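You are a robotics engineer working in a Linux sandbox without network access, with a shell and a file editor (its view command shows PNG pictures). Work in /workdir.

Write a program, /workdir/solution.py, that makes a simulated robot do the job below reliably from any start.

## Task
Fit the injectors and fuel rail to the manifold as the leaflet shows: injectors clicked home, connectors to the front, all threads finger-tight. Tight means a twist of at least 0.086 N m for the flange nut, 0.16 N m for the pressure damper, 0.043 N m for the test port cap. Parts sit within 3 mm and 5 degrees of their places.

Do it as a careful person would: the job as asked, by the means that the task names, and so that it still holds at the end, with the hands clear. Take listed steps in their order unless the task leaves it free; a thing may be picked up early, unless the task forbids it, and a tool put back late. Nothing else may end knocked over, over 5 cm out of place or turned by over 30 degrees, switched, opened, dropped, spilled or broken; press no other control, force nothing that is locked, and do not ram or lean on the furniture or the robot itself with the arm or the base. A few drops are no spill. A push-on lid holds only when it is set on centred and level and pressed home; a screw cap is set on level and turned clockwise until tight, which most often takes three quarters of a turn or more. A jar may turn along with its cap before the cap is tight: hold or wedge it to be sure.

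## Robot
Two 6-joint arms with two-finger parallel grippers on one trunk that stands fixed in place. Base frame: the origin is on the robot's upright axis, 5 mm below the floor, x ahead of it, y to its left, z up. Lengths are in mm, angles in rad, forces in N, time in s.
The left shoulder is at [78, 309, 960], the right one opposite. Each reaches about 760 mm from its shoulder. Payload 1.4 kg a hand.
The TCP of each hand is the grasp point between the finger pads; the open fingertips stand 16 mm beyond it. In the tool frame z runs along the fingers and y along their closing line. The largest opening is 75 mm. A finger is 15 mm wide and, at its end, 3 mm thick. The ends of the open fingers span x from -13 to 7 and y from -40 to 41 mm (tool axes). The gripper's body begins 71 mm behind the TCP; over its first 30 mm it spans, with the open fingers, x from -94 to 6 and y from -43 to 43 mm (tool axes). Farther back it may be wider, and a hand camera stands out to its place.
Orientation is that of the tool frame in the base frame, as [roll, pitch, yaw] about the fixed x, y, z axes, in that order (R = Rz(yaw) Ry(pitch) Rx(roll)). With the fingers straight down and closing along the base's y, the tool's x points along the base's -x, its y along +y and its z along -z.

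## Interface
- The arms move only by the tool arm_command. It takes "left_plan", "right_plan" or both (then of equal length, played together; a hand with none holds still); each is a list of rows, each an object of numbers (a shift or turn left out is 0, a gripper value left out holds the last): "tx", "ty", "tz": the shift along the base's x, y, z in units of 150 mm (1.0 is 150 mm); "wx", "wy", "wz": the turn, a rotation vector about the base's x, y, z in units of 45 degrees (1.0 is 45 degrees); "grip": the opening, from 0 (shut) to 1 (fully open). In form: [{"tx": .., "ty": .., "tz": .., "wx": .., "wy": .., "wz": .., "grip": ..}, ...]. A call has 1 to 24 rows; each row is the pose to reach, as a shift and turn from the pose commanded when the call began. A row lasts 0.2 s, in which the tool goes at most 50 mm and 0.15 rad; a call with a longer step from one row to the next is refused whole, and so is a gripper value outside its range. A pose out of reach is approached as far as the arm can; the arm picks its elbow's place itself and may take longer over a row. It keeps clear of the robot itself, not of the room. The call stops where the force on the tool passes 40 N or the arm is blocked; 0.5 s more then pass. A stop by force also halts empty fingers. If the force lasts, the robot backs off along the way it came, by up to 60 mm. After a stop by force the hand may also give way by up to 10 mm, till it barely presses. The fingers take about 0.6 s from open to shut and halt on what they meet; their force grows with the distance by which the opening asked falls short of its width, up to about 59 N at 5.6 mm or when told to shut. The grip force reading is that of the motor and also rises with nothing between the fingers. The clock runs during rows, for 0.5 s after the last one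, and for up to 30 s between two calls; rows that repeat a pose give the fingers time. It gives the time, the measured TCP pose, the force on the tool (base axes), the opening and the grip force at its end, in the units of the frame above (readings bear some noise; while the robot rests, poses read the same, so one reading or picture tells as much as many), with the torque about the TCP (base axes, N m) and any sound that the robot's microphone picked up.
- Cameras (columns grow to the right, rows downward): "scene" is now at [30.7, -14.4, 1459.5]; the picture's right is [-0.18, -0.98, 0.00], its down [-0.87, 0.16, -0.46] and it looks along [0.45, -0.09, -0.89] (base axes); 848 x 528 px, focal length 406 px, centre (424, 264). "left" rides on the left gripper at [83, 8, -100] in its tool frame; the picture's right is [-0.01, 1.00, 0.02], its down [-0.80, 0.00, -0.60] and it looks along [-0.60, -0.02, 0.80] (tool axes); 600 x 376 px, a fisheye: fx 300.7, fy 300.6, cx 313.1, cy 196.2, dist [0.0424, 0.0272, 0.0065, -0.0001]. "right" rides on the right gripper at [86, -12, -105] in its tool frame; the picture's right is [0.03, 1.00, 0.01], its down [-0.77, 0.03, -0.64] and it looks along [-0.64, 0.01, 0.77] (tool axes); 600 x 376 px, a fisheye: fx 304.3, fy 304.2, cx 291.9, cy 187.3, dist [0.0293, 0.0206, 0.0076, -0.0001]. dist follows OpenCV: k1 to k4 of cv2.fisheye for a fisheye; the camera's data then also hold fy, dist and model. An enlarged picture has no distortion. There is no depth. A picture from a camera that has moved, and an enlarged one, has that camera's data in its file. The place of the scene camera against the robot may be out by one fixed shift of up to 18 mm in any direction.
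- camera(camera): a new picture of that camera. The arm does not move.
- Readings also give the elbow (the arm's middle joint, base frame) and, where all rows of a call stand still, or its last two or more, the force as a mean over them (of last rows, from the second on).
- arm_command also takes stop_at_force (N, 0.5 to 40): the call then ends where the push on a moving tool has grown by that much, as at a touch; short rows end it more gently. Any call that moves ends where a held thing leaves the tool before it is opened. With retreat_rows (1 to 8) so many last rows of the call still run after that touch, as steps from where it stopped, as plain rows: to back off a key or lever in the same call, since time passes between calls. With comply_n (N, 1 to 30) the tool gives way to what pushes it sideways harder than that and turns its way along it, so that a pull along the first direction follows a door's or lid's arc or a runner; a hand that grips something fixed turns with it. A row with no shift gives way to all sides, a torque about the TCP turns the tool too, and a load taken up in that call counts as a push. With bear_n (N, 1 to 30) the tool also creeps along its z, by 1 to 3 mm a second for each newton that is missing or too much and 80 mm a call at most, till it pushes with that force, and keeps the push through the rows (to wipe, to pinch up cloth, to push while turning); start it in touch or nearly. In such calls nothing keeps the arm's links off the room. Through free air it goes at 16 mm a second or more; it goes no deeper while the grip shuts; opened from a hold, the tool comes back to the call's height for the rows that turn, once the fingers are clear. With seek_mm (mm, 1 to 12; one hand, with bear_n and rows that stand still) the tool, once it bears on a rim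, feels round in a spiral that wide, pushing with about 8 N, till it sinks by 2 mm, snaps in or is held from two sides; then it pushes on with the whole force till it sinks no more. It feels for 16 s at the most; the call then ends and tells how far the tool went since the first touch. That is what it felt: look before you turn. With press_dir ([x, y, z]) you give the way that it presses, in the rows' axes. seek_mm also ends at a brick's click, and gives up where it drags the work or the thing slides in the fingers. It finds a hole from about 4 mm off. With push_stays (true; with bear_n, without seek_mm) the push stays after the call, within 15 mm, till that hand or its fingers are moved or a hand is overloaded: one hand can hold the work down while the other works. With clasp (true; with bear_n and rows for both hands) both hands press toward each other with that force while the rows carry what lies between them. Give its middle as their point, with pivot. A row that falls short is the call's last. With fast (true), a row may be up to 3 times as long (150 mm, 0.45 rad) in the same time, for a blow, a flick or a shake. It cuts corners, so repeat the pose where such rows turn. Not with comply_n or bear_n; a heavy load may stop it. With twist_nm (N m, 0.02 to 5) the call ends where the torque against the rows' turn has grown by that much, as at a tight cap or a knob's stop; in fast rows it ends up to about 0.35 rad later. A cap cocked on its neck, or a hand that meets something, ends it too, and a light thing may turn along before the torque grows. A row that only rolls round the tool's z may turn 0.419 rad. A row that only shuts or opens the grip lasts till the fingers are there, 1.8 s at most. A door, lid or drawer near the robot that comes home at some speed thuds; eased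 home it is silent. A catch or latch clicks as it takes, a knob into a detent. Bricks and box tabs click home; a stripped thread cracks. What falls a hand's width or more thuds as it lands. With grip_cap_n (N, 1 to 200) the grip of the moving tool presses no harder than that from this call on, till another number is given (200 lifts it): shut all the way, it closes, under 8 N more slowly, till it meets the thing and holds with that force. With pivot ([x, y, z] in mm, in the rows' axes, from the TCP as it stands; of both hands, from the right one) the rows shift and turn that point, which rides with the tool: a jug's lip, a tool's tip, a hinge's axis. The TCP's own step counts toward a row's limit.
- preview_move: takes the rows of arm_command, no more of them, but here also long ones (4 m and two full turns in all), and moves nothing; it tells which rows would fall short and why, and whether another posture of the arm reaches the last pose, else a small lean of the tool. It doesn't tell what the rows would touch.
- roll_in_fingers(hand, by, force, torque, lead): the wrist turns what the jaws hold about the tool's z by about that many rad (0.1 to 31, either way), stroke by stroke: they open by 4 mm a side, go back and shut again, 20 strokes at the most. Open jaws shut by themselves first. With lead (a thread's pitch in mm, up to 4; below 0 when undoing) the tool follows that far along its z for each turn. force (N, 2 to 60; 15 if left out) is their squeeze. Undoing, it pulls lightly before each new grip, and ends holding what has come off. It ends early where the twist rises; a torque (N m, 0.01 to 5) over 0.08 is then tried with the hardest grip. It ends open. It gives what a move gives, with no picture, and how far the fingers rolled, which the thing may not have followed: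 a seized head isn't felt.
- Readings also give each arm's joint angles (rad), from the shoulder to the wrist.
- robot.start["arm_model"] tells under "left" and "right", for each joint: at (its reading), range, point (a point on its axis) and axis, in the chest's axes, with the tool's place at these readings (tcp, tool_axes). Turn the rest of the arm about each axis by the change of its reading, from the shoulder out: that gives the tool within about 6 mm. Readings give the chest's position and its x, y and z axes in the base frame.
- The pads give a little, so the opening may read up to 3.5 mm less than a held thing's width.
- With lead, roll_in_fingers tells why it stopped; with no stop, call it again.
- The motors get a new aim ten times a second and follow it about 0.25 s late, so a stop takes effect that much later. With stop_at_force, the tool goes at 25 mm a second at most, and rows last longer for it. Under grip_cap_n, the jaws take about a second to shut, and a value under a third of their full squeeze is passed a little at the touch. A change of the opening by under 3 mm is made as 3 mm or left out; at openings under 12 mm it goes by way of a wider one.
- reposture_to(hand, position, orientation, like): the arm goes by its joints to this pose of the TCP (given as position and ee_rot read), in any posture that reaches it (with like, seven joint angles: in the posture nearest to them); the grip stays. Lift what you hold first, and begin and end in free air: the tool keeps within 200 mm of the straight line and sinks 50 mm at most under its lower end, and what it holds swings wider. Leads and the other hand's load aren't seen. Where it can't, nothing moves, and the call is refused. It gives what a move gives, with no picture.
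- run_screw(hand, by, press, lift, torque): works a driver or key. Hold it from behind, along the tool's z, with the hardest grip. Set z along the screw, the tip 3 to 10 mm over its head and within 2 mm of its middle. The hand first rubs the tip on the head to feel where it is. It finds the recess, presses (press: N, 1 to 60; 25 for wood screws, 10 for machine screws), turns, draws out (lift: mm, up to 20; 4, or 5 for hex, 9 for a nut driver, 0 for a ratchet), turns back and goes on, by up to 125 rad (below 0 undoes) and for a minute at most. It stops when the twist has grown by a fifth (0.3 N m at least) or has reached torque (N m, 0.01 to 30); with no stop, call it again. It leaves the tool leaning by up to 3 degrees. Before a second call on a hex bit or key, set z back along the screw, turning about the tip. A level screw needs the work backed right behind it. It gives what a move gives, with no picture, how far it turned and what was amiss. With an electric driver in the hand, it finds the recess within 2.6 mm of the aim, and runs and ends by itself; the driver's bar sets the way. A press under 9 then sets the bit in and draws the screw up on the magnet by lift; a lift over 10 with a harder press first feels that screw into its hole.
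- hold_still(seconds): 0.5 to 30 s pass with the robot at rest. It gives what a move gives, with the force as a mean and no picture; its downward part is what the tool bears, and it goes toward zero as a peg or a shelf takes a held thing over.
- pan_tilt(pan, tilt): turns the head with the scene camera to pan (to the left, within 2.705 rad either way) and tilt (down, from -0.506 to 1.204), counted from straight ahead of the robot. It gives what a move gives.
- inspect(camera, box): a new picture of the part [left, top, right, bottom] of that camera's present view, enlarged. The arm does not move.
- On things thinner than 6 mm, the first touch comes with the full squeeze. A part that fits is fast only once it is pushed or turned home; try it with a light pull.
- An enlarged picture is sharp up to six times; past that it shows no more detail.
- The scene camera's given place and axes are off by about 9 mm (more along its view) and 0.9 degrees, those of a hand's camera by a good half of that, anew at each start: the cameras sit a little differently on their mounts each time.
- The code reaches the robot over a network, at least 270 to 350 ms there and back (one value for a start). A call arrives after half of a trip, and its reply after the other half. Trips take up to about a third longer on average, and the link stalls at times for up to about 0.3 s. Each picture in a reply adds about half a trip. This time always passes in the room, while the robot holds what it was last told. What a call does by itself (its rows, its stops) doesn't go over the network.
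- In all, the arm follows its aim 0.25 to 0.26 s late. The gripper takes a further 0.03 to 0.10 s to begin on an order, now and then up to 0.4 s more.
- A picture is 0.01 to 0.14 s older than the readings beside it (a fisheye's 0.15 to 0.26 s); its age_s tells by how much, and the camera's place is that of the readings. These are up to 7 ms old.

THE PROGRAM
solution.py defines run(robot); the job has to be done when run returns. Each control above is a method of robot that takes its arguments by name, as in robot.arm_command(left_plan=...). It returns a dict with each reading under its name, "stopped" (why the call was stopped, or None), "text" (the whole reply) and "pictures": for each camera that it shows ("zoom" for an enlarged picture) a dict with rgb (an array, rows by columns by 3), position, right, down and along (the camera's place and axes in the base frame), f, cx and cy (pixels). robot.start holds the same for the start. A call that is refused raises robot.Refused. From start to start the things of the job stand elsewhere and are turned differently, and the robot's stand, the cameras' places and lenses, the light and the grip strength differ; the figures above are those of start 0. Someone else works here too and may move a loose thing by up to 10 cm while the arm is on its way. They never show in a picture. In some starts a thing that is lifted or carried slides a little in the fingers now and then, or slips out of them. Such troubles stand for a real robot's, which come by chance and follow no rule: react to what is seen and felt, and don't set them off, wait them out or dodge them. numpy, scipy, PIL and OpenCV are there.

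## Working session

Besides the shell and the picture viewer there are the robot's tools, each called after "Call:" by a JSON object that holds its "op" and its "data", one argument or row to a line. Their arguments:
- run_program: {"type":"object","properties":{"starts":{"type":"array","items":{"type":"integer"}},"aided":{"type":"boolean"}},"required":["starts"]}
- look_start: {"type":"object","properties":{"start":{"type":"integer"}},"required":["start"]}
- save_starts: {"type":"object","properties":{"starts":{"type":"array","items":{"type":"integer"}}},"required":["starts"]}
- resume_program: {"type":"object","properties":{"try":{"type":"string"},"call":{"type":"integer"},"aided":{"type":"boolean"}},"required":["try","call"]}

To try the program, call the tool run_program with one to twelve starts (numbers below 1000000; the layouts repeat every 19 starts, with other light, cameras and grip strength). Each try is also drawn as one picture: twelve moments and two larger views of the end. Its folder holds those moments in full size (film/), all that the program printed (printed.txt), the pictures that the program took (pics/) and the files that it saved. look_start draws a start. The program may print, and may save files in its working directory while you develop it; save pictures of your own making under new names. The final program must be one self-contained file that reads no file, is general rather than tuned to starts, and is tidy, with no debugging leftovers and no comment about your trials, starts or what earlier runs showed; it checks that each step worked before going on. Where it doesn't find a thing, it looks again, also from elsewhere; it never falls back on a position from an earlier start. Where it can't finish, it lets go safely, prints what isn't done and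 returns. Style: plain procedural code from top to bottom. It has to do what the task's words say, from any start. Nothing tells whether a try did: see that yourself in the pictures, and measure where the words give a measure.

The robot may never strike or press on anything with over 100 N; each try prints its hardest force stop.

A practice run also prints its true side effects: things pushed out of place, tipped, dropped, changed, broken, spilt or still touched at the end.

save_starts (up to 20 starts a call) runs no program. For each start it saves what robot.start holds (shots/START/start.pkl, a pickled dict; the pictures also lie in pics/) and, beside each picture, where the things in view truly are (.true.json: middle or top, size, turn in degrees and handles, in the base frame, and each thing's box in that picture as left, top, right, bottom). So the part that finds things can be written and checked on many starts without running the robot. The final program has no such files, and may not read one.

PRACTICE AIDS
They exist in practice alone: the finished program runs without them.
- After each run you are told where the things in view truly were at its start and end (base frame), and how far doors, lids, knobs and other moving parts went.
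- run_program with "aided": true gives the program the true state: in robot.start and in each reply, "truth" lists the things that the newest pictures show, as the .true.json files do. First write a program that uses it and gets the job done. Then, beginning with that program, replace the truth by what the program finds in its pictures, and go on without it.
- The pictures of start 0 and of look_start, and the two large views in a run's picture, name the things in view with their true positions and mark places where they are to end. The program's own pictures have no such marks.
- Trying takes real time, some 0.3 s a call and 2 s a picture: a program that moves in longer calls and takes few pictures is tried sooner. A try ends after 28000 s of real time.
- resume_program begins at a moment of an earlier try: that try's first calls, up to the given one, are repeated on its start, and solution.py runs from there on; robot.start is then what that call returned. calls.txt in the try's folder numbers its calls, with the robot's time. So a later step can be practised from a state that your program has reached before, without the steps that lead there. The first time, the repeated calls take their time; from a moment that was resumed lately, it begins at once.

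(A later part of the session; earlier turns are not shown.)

```bash
cd /workdir && ls && cat fin.sh mk.sh && cat dev/x12.py && ls runs | tail -20
```

```text
__pycache__
data
dev
fin.sh
lg.sh
mk.sh
pics
runs
shots
solution.py
src
src_ctx10
src_ctx11
src_ctx12
src_ctx3
src_ctx4
src_ctx5
src_ctx6
src_ctx7
src_ctx8
src_ctx9
start0
tr.sh
#!/bin/bash
# final build: src without the DEBUG lines
cd /workdir && cat src/[1-9]*.py | grep -v "^ *DEBUG(" > solution.py && python -m py_compile solution.py && wc -l solution.py && ! grep -n DEBUG solution.py
#!/bin/bash
# development build: src + debugging helpers + the given python statements
cd /workdir && (cat src/[1-9]*.py dev/dbg.py dev/dbg_run.py; for a in "$@"; do if [ -f "$a" ]; then cat "$a"; else echo "$a"; fi; done) > solution.py && python -m py_compile solution.py && wc -l solution.py
real_hold = take_hold
def take_hold(carry):
    global VERBOSE
    VERBOSE = True
    try: real_hold(carry)
    except Trouble as t: say(t)
    raise Enough()
real_glide = glide
def glide(hand, T, within=2.0):
    r = real_glide(hand, T, within); say('glide', r, deg(gap(tool(hand), T)), 'q', joints(hand), 'F', push(hand)); return r
066_start240
066_start241
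066_start242
066_start243
066_start244
066_start245
066_start246
066_start247
066_start248
066_start249
066_start250
066_start251
067_start12
067_start126
067_start145
067_start240
067_start31
067_start50
067_start69
067_start88
```

```bash
cd /workdir && cat src/80_handle.py
```

```text
# ---------------------------------------------------------------- handling a part

def lose(part, where, why, fallen=True):
    part.T, part.lost_at, part.fallen = None, where, fallen
    raise Trouble(f'the {part.kind} {why}')


def in_sight(hand, part, T):
    return shares_seen(hand, T[None], body_points(part.kind, part.T), scenery(at=middle_of(part)), 1)[0] > 0.45


def look_again(carry):
    """Has a fresh look at a part before it is taken. Tells whether it still stands as the carry was planned for."""
    part, hand, planned = carry.part, carry.hand, carry.part.T @ carry.grip
    if in_sight(hand, part, withdrawn(planned, 35)):
        travel(hand, withdrawn(planned, 35), carry.width)
        take_bearings(hand, middle_of(part))
    else:
        hand = face(body_points(part.kind, part.T), [hand]) or face(body_points(part.kind, part.T))
    lean = 5 if lean_of(part.T) > 4 else 0.4 if on_bench(part) else 1.5
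    if hand and not locate(hand, part, (5, 5, 0.7 if on_bench(part) or lean_of(part.T) < 20 else 2.5), lean):
        lose(part, middle_of(part), 'is no longer where it was', lean_of(part.T) > 20)
    change = gap(planned, part.T @ carry.grip)
    before, now = room_for(carry.hand, hand_points(carry.width), np.array([planned, part.T @ carry.grip]), obstacles([part]))
    return norm(change[:3]) < 7 and norm(change[3:]) < 6 * DEG and now > min(before - 1.2, 2) and strain(carry.hand, part.T @ carry.grip) < np.inf


def check_grip(hand):
    part = W.held[hand]
    if opening(hand) < part.width - 4:
        W.held[hand] = None
        lose(part, apply(tool(hand), PAD), 'is not between the fingers')


def bear(hand, force, way=0, **options):
    """Pushes down with a force, or pulls up with one below zero, after a free way of up to so many mm."""
    for _ in range(4):
        before = tool(hand)[2, 3]
        command('arm_command', **{hand + '_plan': [row(np.zeros(6))] * int(5 + way / 2.6)}, bear_n=abs(force), press_dir=[0, 0, -np.sign(force).item()], **options)
        DEBUG('tell', hand, f'bear {force} {options}')
        sunk = before - tool(hand)[2, 3]
        way -= sunk
        if way < 1 or sunk < 1 or push(hand)[2] > force - 1:
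            break
    if W.held[hand]:
        check_grip(hand)


def press(hand, force):
    """Presses straight down, harder and harder up to a force or a click, and lets up. Each joint is asked for as much more as it yields."""
    start, part = read_pose(hand), W.held[hand]
    aim = first = joints(hand)
    here, *near = apply(forward(hand, first + 1e-5 * np.eye(7, 6, -1))[0], PAD)[:, 2]
    yielding = (near - here) / 1e-5 / STIFFNESS
    for _ in range(18):
        more, moved_by = min(3, force - push(hand)[2]), gap(start, read_pose(hand))
        if more < 0.5 or norm(moved_by[:3]) > 35 or norm(moved_by[3:]) > 6 * DEG or (part and part.clicked):
            break
        before, aim = aim, np.clip(aim - more * yielding, *JOINT_RANGE.T)
        if not follow(hand, np.linspace(before, aim, 4)[1:], before):
            return
        DEBUG('tell', hand, 'press')
    follow(hand, np.linspace(aim, first, 9)[1:], aim)
    DEBUG('tell', hand, 'let up')


def tip_height(T, width):
    return apply(T, hand_points(width)[:, :3])[:, 2].min()


def feel_bench(hand):
    """Learns how high a hand is by setting its fingertips on the bench."""
    free = push(hand)[2]
    bear(hand, 4, 9)
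    error, drift, up = tip_height(tool(hand), opening(hand)) + 1.5, drift_of(hand)[:3], tool(hand)[2, :3]
    DEBUG('feel', hand, error, push(hand)[2] - free)
    if abs(error) < 6:
        W.x[drift] -= 0.7 * up * error


def reach_around(carry, T):
    """Takes the open hand down to the pose T around a part. Tells whether it got there."""
    part, hand = carry.part, carry.hand
    blind = not in_sight(hand, part, T)
    if norm(gap(tool(hand), withdrawn(T, 35))[:3]) > 15 or abs(opening(hand) - carry.width) > 3:
        travel(hand, withdrawn(T, 35), carry.width)
        take_bearings(hand, middle_of(part))
    for pose, within in ((withdrawn(T, 12), 2), (T, 1)):
        if not glide(hand, pose, within):
            return False
        if blind and take_bearings(hand, middle_of(part)) and norm(gap(tool(hand), pose)[:3]) > 1.5 and not glide(hand, pose, 1):
            return False
    sunk = obstacles([part]) + (0, 0, 0, 0, 0, tip_height(T, carry.width))
    if part.kind in LOW and on_bench(part) and not carry.pinch and room_for(hand, hand_points(carry.width), T, sunk) > 0.5:
        feel_bench(hand)
        if not glide(hand, T, 0.8):
            return False
    if not blind and locate(hand, part, (2.5, 2.5, 0.25), 1, 0.25) and norm(gap(tool(hand), part.T @ carry.grip)[:3]) > 1.5:
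        return glide(hand, frame((part.T @ carry.grip)[:3, 3], T[:3, :3]), 0.8)
    return True


def back_off(carry, T, why):
    """Ends a failed grip at the pose T. A part that was out of sight may have been moved by it, and is looked for."""
    set_jaws(carry.hand, carry.width)
    glide(carry.hand, withdrawn(T, 35), 5)
    if on_bench(carry.part) and not in_sight(carry.hand, carry.part, T):
        find_again(carry.part, carry.part.T)
    raise Trouble(why)


def take_hold(carry):
    """Goes down around a part and shuts the hand on it."""
    part, hand = carry.part, carry.hand
    T = part.T @ carry.grip
    if not reach_around(carry, T):
        back_off(carry, T, f'the hand was stopped short of the {part.kind}')
    set_jaws(hand, 0, 25 if carry.pinch and part.kind != 'rail' else FORCES[part.kind])
    DEBUG('tell', hand, f'shut, planned {apply(T, PAD)}')
    least, most = (carry.width - 14, carry.width) if carry.pinch else GRIPPED[part.kind]
    if not least < opening(hand) < most:
        back_off(carry, T, f'the fingers did not get a proper hold of the {part.kind}')
    part.in_hand = inv(tool(hand)) @ part.T
    if not carry.pinch:  # the jaws set it square and centre it
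        axis = part.in_hand[:3, 2]
        part.in_hand = twist(np.r_[0, 0, 0, np.cross(axis, unit(axis * (1, 0, 1)))], PAD) @ part.in_hand
        part.in_hand[1, 3] = 0
    part.T, part.gripped, part.width, part.carry, W.held[hand] = None, part.in_hand, opening(hand), carry, part


def lift(hand, height):
    """Raises the held part. A small one is carried with a gentle grip, since a hard one would fling it far if it slipped."""
    part, T = W.held[hand], raised(tool(hand), height)
    if part.kind != 'rail' and not part.carry.pinch:
        set_jaws(hand, 0, 12)
    free = glide(hand, T, 5) or tool(hand)[2, 3] > T[2, 3] - 7
    check_grip(hand)
    if not free:
        raise Trouble(f'the {part.kind} does not come up')
    part.clicked = False


def draw_clear(hand):
    """Takes the held part out sideways from under anything that overhangs it."""
    shifts = grid_of_frames(range(-40, 41, 8), range(-40, 41, 8), [0])
    room = room_for(hand, carried_points(hand, opening(hand)), shifts @ tool(hand), obstacles())
    shift = shifts[np.argmax(np.minimum(room, 3) - norm(shifts[:, :3, 3], axis=1) / 20)]
    if shift[:3, 3].any():
        glide(hand, shift @ tool(hand), 3)


def squared(kind, T, place):
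    """A part's pose at a place; a round one keeps the turn that it has at T."""
    return place if kind in ('injector', 'rail') else frame(place[:3, 3], rz(heading(T[:3, 0])))


def sits_at(kind, T, place, mm, degrees, over=0):
    """Whether a part at T is within so many mm and degrees of a place, or of a point up to so far over it."""
    error = gap(squared(kind, T, place), T)
    error[2] -= np.clip(error[2], 0, over)
    return norm(error[:3]) < mm and norm(error[3:]) < degrees * DEG


def nearly_at(kind, T, place):
    return sits_at(kind, T, place, 3, 25, HOVER[kind] - 3)


def line_up(hand, place):
    """Brings the held part upright over a place, by sight, coming down a little with each correction."""
    part = W.held[hand]
    set_jaws(hand, 0, FORCES[part.kind])
    for k in range(7):
        check_grip(hand)
        take_bearings(hand, place[:3, 3])
        if not locate_in_hand(hand) and part.kind != 'seal':
            raise Trouble(f'the {part.kind} sits badly in the fingers')
        wanted = raised(squared(part.kind, held_pose(hand), place), HOVER[part.kind])
        error = gap(held_pose(hand), wanted)
        DEBUG('hover', error)
        if norm(error[:2]) < 0.6 + 0.2 * k and abs(error[2]) < 8 and norm(error[3:]) < (0.35 if part.kind == 'rail' else 1.1) * (1 + k / 6) * DEG:
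            return
        if norm(error[3:]) > 25 * DEG or not glide(hand, raised(wanted, max(0, 5 - 2.5 * k)) @ inv(part.in_hand), 0.7):
            break
    lift(hand, 15)
    raise Trouble(f'the {part.kind} could not be lined up')


def lower(hand, place):
    """Lowers the held part to a place, and feels for the way in if it stops short. Tells whether it is down."""
    kind = W.held[hand].kind
    force = 10 if kind == 'rail' else 5
    bear(hand, force, max(0, held_pose(hand)[2, 3] - place[2, 3]))
    for short in (0, 1.2) if kind == 'seal' else (1.8,):
        if held_pose(hand)[2, 3] > place[2, 3] + short and place[2, 3] > 0:
            bear(hand, force + 1, seek_mm=3)
    return place[2, 3] == 0 or held_pose(hand)[2, 3] < place[2, 3] + 2.5


def stroke(hand, start, seat, angle, rise=0.0, step=0.13, **options):
    """Turns a hand from the pose start about the upright through a seat. Tells whether nothing stopped it."""
    rows = np.ceil(abs(angle) / step + 0.3)
    shares = np.arange(0.5, rows) / (rows - 0.5)
    return follow(hand, [joints_for(hand, twist(np.r_[0, 0, rise, 0, 0, angle] * share, seat[:3, 3]) @ start) for share in shares], **options)


def start_thread(hand, seat):
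    """Sets the held part on its thread and gives it a first turn. Tells whether it holds against a light pull."""
    bear(hand, 4, max(0, held_pose(hand)[2, 3] - seat[2, 3]))
    if held_pose(hand)[2, 3] > seat[2, 3] + HOVER[W.held[hand].kind] - 5.5:
        bear(hand, 4, seek_mm=2)
    start = frame((seat - held_pose(hand))[:3, 3] * (1, 1, 0)) @ tool(hand)
    stroke(hand, start, seat, -120 * DEG, bear_n=3, press_dir=[0, 0, -1])
    DEBUG('tell', hand, 'first stroke')
    before = tool(hand)
    bear(hand, -3)
    if tool(hand)[2, 3] < before[2, 3] + 2.5:
        return True
    glide(hand, raised(before, 12), 3)
    stroke(hand, tool(hand), seat, wrap(heading(start[:3, 1]) - heading(before[:3, 1])))
    return False


def set_down(hand, place, threaded=False):
    """Takes the held part to a place; one that is nearly there is only set straight."""
    part, settle = W.held[hand], start_thread if threaded else lower
    if nearly_at(part.kind, held_pose(hand), place):
        straight = raised(squared(part.kind, held_pose(hand), place), held_pose(hand)[2, 3] - place[2, 3])
        if glide(hand, straight @ inv(part.in_hand), 1) and settle(hand, place):
            return
    lift(hand, 25)
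    if part.kind == 'rail':
        draw_clear(hand)
    travel(hand, raised(place @ inv(part.in_hand), HOVER[part.kind] + 10))
    if part.carry.pinch:
        glide(hand, raised(place @ inv(part.in_hand), 10))
        bear(hand, 3, 14)
        return
    for ahead in (0, -1.8, 1.8):  # the aim is least sure along the camera's line of sight
        line_up(hand, frame(ahead * np.cross(tool(hand)[:3, 1], UP)) @ place)
        if settle(hand, place):
            return
        lift(hand, place[2, 3] + HOVER[part.kind] + 10 - held_pose(hand)[2, 3])
    raise Trouble(f'the {part.kind} does not go into its place')


def let_go(hand, place):
    """Opens a hand, draws it up and sees how the part stands."""
    part, T = W.held[hand], held_pose(hand)
    if part.kind != 'seal':
        bear(hand, 1)
    W.held[hand] = None
    set_jaws(hand, part.carry.width)
    if opening(hand) < part.carry.width - 5:  # the fingertips are caught beside the part
        set_jaws(hand, opening(hand) - 1)
        glide(hand, raised(tool(hand), 4))
        set_jaws(hand, part.carry.width)
    if part.carry.pinch:
        glide(hand, withdrawn(tool(hand), 30), 4)
        find_again(part, place)
    else:
        part.T = raised(squared(part.kind, T, place), max(0, T[2, 3] - place[2, 3]) * (place[2, 3] > 0))
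        glide(hand, raised(part.T @ inv(part.in_hand), 22), 4)
        look_over(hand, part)


def find_again(part, T):
    """Looks for a part that has been left at about T, any way up."""
    part.T = None
    look_closely(part, [T, T])
    if part.T is None:
        lose(part, middle_of(part, T), 'is not where it was left')


def look_over(hand, part):
    take_bearings(hand, middle_of(part))
    mm, lean = ((4, 4, 0.7), 0.4 if lean_of(part.T) < 20 else 5) if on_bench(part) else (2, 5 if part.kind == 'seal' else 2)
    if not locate(hand, part, mm, lean, 0.5):
        lose(part, middle_of(part), 'did not stay where it was put')
    DEBUG('check', part)


def put_aside(hand):
    """Puts the held part down at a resting place near by."""
    part, things = W.held[hand], obstacles()
    place = part.carry.place
    if not part.carry.pinch:
        places = resting_places(part, things)
        poses = np.array(places)[:, None] @ frame(R=rz(AZIMUTHS))
        cost = pose_costs(poses @ inv(part.in_hand), part.kind, part.carry.width, things, HOVER[part.kind] + 10, -3)[list(SIDE).index(hand)]
        cost += [free_turns(part.kind, place, things) for place in places] + norm(poses[..., :3, 3] - tool(hand)[:3, 3], axis=-1) / 300
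        cost += 3 * (norm(poses[..., :2, 3] - place[:2, 3], axis=-1) < 5)
        if cost.min() == np.inf:
            raise Trouble(f'there is nowhere to put the {part.kind}')
        place = poses[np.unravel_index(cost.argmin(), cost.shape)]
    set_down(hand, place)
    let_go(hand, place)


def next_push(carry):
    """The poses at which the held injector begins and ends its next push."""
    things, options = obstacles([carry.nudged]), np.reshape(pushes(carry.nudged, carry.end), (-1, 1, 2, 4, 4))
    poses = options @ frame(R=rz(AZIMUTHS))[:, None]
    cost = pose_costs(poses @ inv(carry.part.in_hand), 'injector', 14, things, 33, -3)[list(SIDE).index(carry.hand)].max(-1)
    cost += np.reshape([0.4 * k + free_turns('injector', start, things) + free_turns('injector', end, things) for k, (start, end) in enumerate(options[:, 0])], cost.shape)
    if not np.any(cost < np.inf):
        raise Trouble(f'the {carry.nudged.kind} cannot be pushed on')
    return poses[np.unravel_index(cost.argmin(), cost.shape)]


def nudge(carry):
    """Pushes a part out of its corner, bit by bit, with the held injector, and puts the injector back."""
    hand, pusher, part = carry.hand, carry.part, carry.nudged
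    lift(hand, 25)
    for _ in range(12):
        start, end = next_push(carry)
        travel(hand, raised(start @ inv(pusher.in_hand), 33))
        line_up(hand, start)
        if glide(hand, start @ inv(pusher.in_hand), 1):
            follow(hand, [joints_for(hand, (start + share * (end - start)) @ inv(pusher.in_hand)) for share in np.linspace(0, 1, 12)[1:]])
            DEBUG('tell', hand, 'nudged')
        lift(hand, 33)
        find_again(part, frame(0.8 * (end - start)[:3, 3]) @ part.T)
        if norm(middle_of(part)[:2] - carry.end[:2]) < 15:
            break
    put_aside(hand)


def lay_down(hand):
    """Lays the held part on the open bench, whichever way up it is."""
    part, T = W.held[hand], tool(hand)
    points = carried_points(hand, opening(hand))
    poses = OPEN_BENCH[:, None] @ frame(R=rz(AZIMUTHS)) @ frame(UP * (15 + T[2, 3] - apply(T, points[:, :3])[:, 2].min()), T[:3, :3])
    cost = strain(hand, poses) - room_for(hand, points, poses, obstacles())
    travel(hand, poses[np.unravel_index(cost.argmin(), cost.shape)])
    bear(hand, 3, 25)
    set_jaws(hand, opening(hand) + 14)
    W.held[hand] = None
    glide(hand, withdrawn(tool(hand), 35), 5)
    lose(part, apply(tool(hand), PAD), 'had to be laid down')
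```

Call:
{"op": "resume_program", "data": {
  "try": "067_start145",
  "call": 230,
  "aided": true
}}

```text
start 145: the program ran to its end; ended at 536 s after 38 calls; force stops 0; side effects: none; picture: runs/068_start145/film.png
truly, at the start (base frame, mm): injector seal middle [483.0, 380.0, 741.0], turned 178.0 degrees; injector seal middle [415.0, 367.0, 741.0], turned -6.0 degrees; injector seal middle [650.0, 465.0, 741.0], turned 132.0 degrees; injector seal middle [402.0, -267.0, 741.0], turned -73.0 degrees; fuel rail middle [429.0, 67.0, 763.0], turned -88.0 degrees; rail spacer middle [449.0, -183.0, 747.0], turned -21.0 degrees; rail spacer middle [557.0, -279.0, 747.0], turned 9.0 degrees; orange injector middle [453.0, 315.0, 777.0], turned -158.0 degrees; orange injector middle [500.0, 317.0, 777.0], turned -170.0 degrees; orange injector middle [544.0, 318.0, 777.0], turned -152.0 degrees; orange injector middle [592.0, 321.0, 777.0], turned -166.0 degrees; flange nut middle [503.0, 482.0, 740.0], turned -72.0 degrees; flange nut middle [510.0, -300.0, 740.0], turned 160.0 degrees
truly, at the end (base frame, mm): injector seal middle [514.0, 108.0, 789.0], turned 138.0 degrees; injector seal middle [517.0, 20.0, 789.0], turned -62.0 degrees; injector seal middle [511.0, 196.0, 789.0], turned 103.0 degrees; injector seal middle [520.0, -68.0, 789.0], turned -104.0 degrees; fuel rail middle [429.0, 67.0, 763.0], turned -88.0 degrees; rail spacer middle [449.0, -183.0, 747.0], turned -21.0 degrees; rail spacer middle [557.0, -279.0, 747.0], turned 9.0 degrees; orange injector middle [453.0, 315.0, 777.0], turned -158.0 degrees; orange injector middle [500.0, 317.0, 777.0], turned -170.0 degrees; orange injector middle [544.0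, 318.0, 777.0], turned -152.0 degrees; orange injector middle [592.0, 321.0, 777.0], turned -166.0 degrees; flange nut middle [510.0, -300.0, 740.0], turned 160.0 degrees; pressure damper middle [650.0, -54.0, 754.0], turned -97.0 degrees; test port cap middle [702.0, 19.0, 743.0], turned 42.0 degrees; leaflet middle [859.0, 77.0, 868.0], turned -75.0 degrees
[268] RESULT home 4 real 408 cpu 15 robot 533.5 troubles 0
```

```bash
cd /workdir && cat src/90_run.py
```

```text
def undertake(step, *arguments):
    """Insists on a step in which a part may get lost, with a picture of how things were before it."""
    if W.before is None or not missing():
        W.before, W.after = insist(overview), None
    return insist(step, *arguments)


def clear_away():
    """Leaves both hands empty and folded away."""
    for hand in SIDE:
        try:
            insist(park, hand)
        except Trouble:
            print(f'The {hand} arm could not be folded away.')


def to_do():
    """The steps of the job whose parts are not home."""
    return [(kind, goal) for kind, goal in JOB if not any(part.home and part.kind == kind and norm((part.T - goal)[:2, 3]) < 20 for part in W.parts)]


def run(robot):
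    try:
        get_ready(robot)
        while to_do():
            kind, goal = to_do()[0]
            if len(to_do()) == len(JOB) - len(BOSSES):
                for part in W.parts:
                    if part.kind not in ('seal', 'injector', 'rail'):
                        undertake(fetch_early, part, dict(JOB)[part.kind])
            part = undertake(fit_part, kind, goal)
            if kind in THREADS:
                insist(tighten, part, goal)
            part.home = True
            DEBUG('done', len(JOB) - len(to_do()))
    except Trouble as trouble:
        print('Giving up:', trouble)
    clear_away()
    print('Not fitted: ' + ', '.join(kind for kind, _ in to_do()) if to_do() else 'All parts are fitted.')
```

```bash
cd /workdir && cut -c1-220 runs/068_start145/log.txt | tail -60; sed -n 1,200p src/85_fit.py
```

```text
[236] PLAN cap [154.49  20.87  -0.11] -> [ 59.99 319.99   0.01] left cost 9.12 width 21.8 tilts 36 36 az -4 26 SHIFT real 360
  [240] locate cap o38 q=0.69 n=207 [ 0.9   0.15  0.19 -0.12  0.08  0.  ] [155.4   21.02   0.09]
  [243] learn q=0.66 n=347 |x|=3.6 [ 2.41 -2.15  0.67  0.15 -0.06  0.1 ] sd [0.35 0.36 0.28] 
[244] glide True [-1.14  0.18 -0.72  0.1   0.1   0.08] q [0.28 1.27 0.71 0.46 1.44 0.34] F [-2.7  1.2  1.8]
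  [245] learn q=0.75 n=279 |x|=1.8 [ 1.98 -0.97 -0.78  0.14 -0.02 -0.08] sd [0.31 0.45 0.24] 
[246] glide True [-0.05  0.67  0.88  0.27 -0.19 -0.16] q [0.28 1.3  0.65 0.49 1.44 0.34] F [-8.   3.   1.9]
[249] glide True [ 0.07  0.27 -0.81 -0.11 -0.05 -0.12] q [0.28 1.37 0.55 0.52 1.45 0.34] F [ 6.9 -1.8 -1.6]
  [250] learn q=0.69 n=227 |x|=0.9 [ 1.14 -0.27  0.23  0.15  0.11 -0.09] sd [0.33 0.47 0.27] 
[252] glide True [ 0.28 -0.45  0.38  0.11 -0.08 -0.14] q [0.28 1.41 0.46 0.57 1.44 0.34] F [-4.9  0.8  1.4]
[253] shut, planned [154.52  21.23  13.41] pad [154.37  21.53  12.94] F [ 6.07 -0.85 -1.  ] tq [-0.02  0.07  0.  ] w 0.0 g 42.4
[255] glide True [ 0.62 -0.43  2.41 -0.17 -0.4  -0.3 ] q [0.26 1.17 0.84 0.44 1.44 0.33] F [ 7.8 -2.1 -1.7]
  [260] learn q=0.58 n=1462 |x|=1.3 [ 0.81 -1.03  0.56 -0.01  0.   -0.08] sd [0.12 0.2  0.42] 
  [266] learn q=0.61 n=824 |x|=2.3 [ 1.01  1.36 -0.93  0.05  0.01  0.1 ] sd [0.13 0.43 0.43] 
[267] the cap is not where it was left
[268] END seal [  0.05 132.3   48.1 ] TRUE [ -0.15 131.26] foot 48 yaw 101
[268] END seal [  -0.63 -131.68   48.48] TRUE [  -0.37 -132.89] foot 48 yaw -106
[268] END seal [  0.27 -43.73  48.08] TRUE [ -0.29 -44.84] foot 48 yaw -64
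[268] END seal [-0.14 44.16 48.11] TRUE [-0.22 43.21] foot 48 yaw 136
[268] CHECKPOINT end real 408
[268] RESULT home 4 real 408 cpu 15 robot 533.5 troubles 0
# ---------------------------------------------------------------- the steps of the job

def bring(parts, goal, straight=True):
    """Takes the handiest of some parts to a goal, or only out into the open, and gives the carry that did it."""
    for _ in range(8):
        carry = plan_next(parts, goal, straight)
        parts = [carry.nudged or carry.part]
        carry.part.shunned.append(carry.part.T @ carry.grip)
        if not look_again(carry):
            carry.part.shunned.pop()
            continue
        take_hold(carry)
        if carry.nudged:
            nudge(carry)
            continue
        set_down(carry.hand, carry.place, carry.final and carry.part.kind in THREADS)
        carry.part.shunned = []
        if not carry.final:
            let_go(carry.hand, carry.place)
        if carry.final or not straight:
            return carry
    raise Trouble(f'the {parts[0].kind} did not get to its place')


def click_home(hand):
    press(hand, 32)
    if not W.held[hand].clicked:
        raise Trouble('the injector did not click')


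def look_for(part, goal):
    """Looks for a missing part: at its goal if it got lost near it, where the bench has changed, then all about."""
    if part.fallen and part.lost_at is not None:
        hand = norm(part.lost_at[:2] - goal[:2, 3]) < 60 and face(body_points(part.kind, goal))
        for height in np.arange(0, HOVER[part.kind] - 4, 4) if hand else []:
            part.T = raised(goal, height)
            if locate(hand, part, (1, 1, 2), 4, least=0.42) and part.T[2, 3] > goal[2, 3] - 3:
                return
        part.T = None
        search_changes(part)
    if part.T is None:
        survey(MIDDLE if part.lost_at is None else part.lost_at, part.fallen)
        part.fallen = True


def fit_part(kind, goal):
    """Fits a part of a kind, and gives it."""
    for part in missing(kind):
        if part.T is None:
            look_for(part, goal)
    parts = [part for part in W.parts if part.kind == kind and part.T is not None and not part.home]
    if not parts:
        raise Trouble(f'no {kind} is to be found')
    carry = bring(parts, goal)
    part = carry.part
    if kind == 'injector':
        click_home(carry.hand)
    let_go(carry.hand, goal)
    if kind not in THREADS and not sits_at(kind, part.T, goal, 3, 5 if kind == 'seal' else 3.5):
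        raise Trouble(f'the {kind} does not sit right')
    return part


def fetch_early(part, goal):
    """Brings a part out into the open if it would be hard to take once the assembly has grown."""
    if part.T is None:
        look_for(part, goal)
    if part.T is not None:
        assembly = [SimpleNamespace(kind=kind, T=T) for kind, T in JOB[:[kind for kind, _ in JOB].index(part.kind)]]
        alone, now, later = (grip_costs(part.kind, part.T, things).min() for things in (None, obstacles([part]), obstacles([part], assembly)))
        if later >= min(now, alone + 2) + 0.8:
            bring([part], goal, False)


def tighten(part, seat):
    """Runs a started part down its thread, stroke by stroke, till it no longer follows the fingers."""
    kind, (pitch, limit) = part.kind, THREADS[part.kind]
    costs = stroke_costs(kind, seat, obstacles([part]))
    long, side, hold, tilt, azimuth = np.unravel_index(costs.argmin(), costs.shape)
    hand, grip, width, span = list(SIDE)[side], grips(kind)[hold, tilt, azimuth], HOLDS[kind][hold][2], (120 + 60 * long) * DEG

    def pose(angle):
        return frame((*seat[:2, 3], max(seat[2, 3], part.T[2, 3])), rz(-angle)) @ grip

    def reached():
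        return span / 2 - wrap(heading(tool(hand)[:3, 1]) - heading(pose(span / 2)[:3, 1]))

    travel(hand, raised(pose(0), 20), width)
    stops = 0
    for count in range(40):
        if count % 3 == 0 or stops:
            take_bearings(hand, seat[:3, 3])
            part.T = frame((*seat[:2, 3], part.T[2, 3]), rz(heading(part.T[:3, 0])))
            if not (locate(hand, part, (0.15, 0.15, 2), 0.2) or locate(hand, part, (1.5, 1.5, 1), 1.5)):
                raise Trouble(f'the {kind} is not to be seen on its thread')
            DEBUG('check', part)
        begin = wrap(AZIMUTHS[azimuth] - heading(part.T[:3, 0]) - 22 * DEG, 60 * DEG) + 22 * DEG if kind == 'nut' else 0
        glide(hand, pose(begin), 1.2)
        set_jaws(hand, 0, FORCES[kind])
        if opening(hand) < GRIPPED[kind][0]:
            raise Trouble(f'the fingers missed the {kind}')
        begin = reached()
        stopped = not stroke(hand, pose(begin), seat, begin - span, (begin - span) * pitch / (2 * np.pi), twist_nm=limit)
        turned = reached() - begin
        DEBUG('tell', hand, f'stroke {count} from {begin / DEG:.0f} turned {turned / DEG:.0f}')
        part.T = twist(np.r_[0, 0, -turned * pitch / (2 * np.pi), 0, 0, -turned], seat[:3, 3]) @ part.T
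        if stopped and part.T[2, 3] > seat[2, 3] + 2:
            stopped, limit = False, 1.15 * limit
        stops = (stops + 1 if turned < 35 * DEG else 1) if stopped else 0
        if stops >= 2:  # the wrist eases back after a stop on twist, so the last turn is made without one
            stroke(hand, tool(hand), seat, -25 * DEG, step=0.07)
            DEBUG('tell', hand, 'finish')
        set_jaws(hand, width)
        if stops >= 2:
            glide(hand, raised(tool(hand), 25), 5)
            return
        stroke(hand, pose(reached()), seat, reached())
    raise Trouble(f'the {kind} does not get tight')


def free_hands():
    """After a trouble, puts down what the hands hold."""
    for hand in SIDE:
        try:
            if W.held[hand]:
                check_grip(hand)
                put_aside(hand)
        except Trouble as trouble:
            print('Trouble:', trouble)
            DEBUG('trouble', trouble)
        if W.held[hand]:
            lay_down(hand)
        if W.reading[hand + '_grip_force'] > 3:
            set_jaws(hand, opening(hand) + 10)


def insist(step, *arguments):
    """Does a step, anew after each trouble."""
    for _ in range(6):
        try:
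            free_hands()
            return step(*arguments)
        except Trouble as trouble:
            print('Trouble:', trouble)
            DEBUG('trouble', trouble)
    raise Trouble('a step went wrong too often')


def get_ready(robot):
    """Finds the bench, learns the arms' errors and looks for the parts."""
    W.robot, W.reading, W.lenses = robot, robot.start, dict(robot.start['pictures'])
    W.head = stated_pose(W.lenses['scene'])
    W.mounts = {hand: inv(read_pose(hand)) @ stated_pose(W.lenses[hand]) for hand in SIDE}
    W.x, W.P = np.r_[450, 0, 743, np.zeros(7), ARM_MEAN, ARM_MEAN], np.diag(STATE_SPREAD ** 2)
    W.parts = [SimpleNamespace(kind=kind, T=None, lost_at=None, fallen=False, home=False, clicked=False, shunned=[]) for kind, _ in JOB]
    W.held, W.slack, W.leeway = dict.fromkeys(SIDE), dict.fromkeys(SIDE, 0), dict.fromkeys(SHAPES, 1)
    W.leaflet, W.before, W.after, W.random = frame((240, 0, 0)), None, None, np.random.default_rng(0)
    for hand in SIDE:
        park(hand)
    find_manifold()
    W.leaflet = find_leaflet({**W.lenses['scene'], 'T': eye('scene')})
    W.hands = [hand for hand in SIDE if calibrate(hand)]
    if not W.hands:
        raise Trouble('neither hand gets a view of the manifold')
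    survey(MIDDLE)
```

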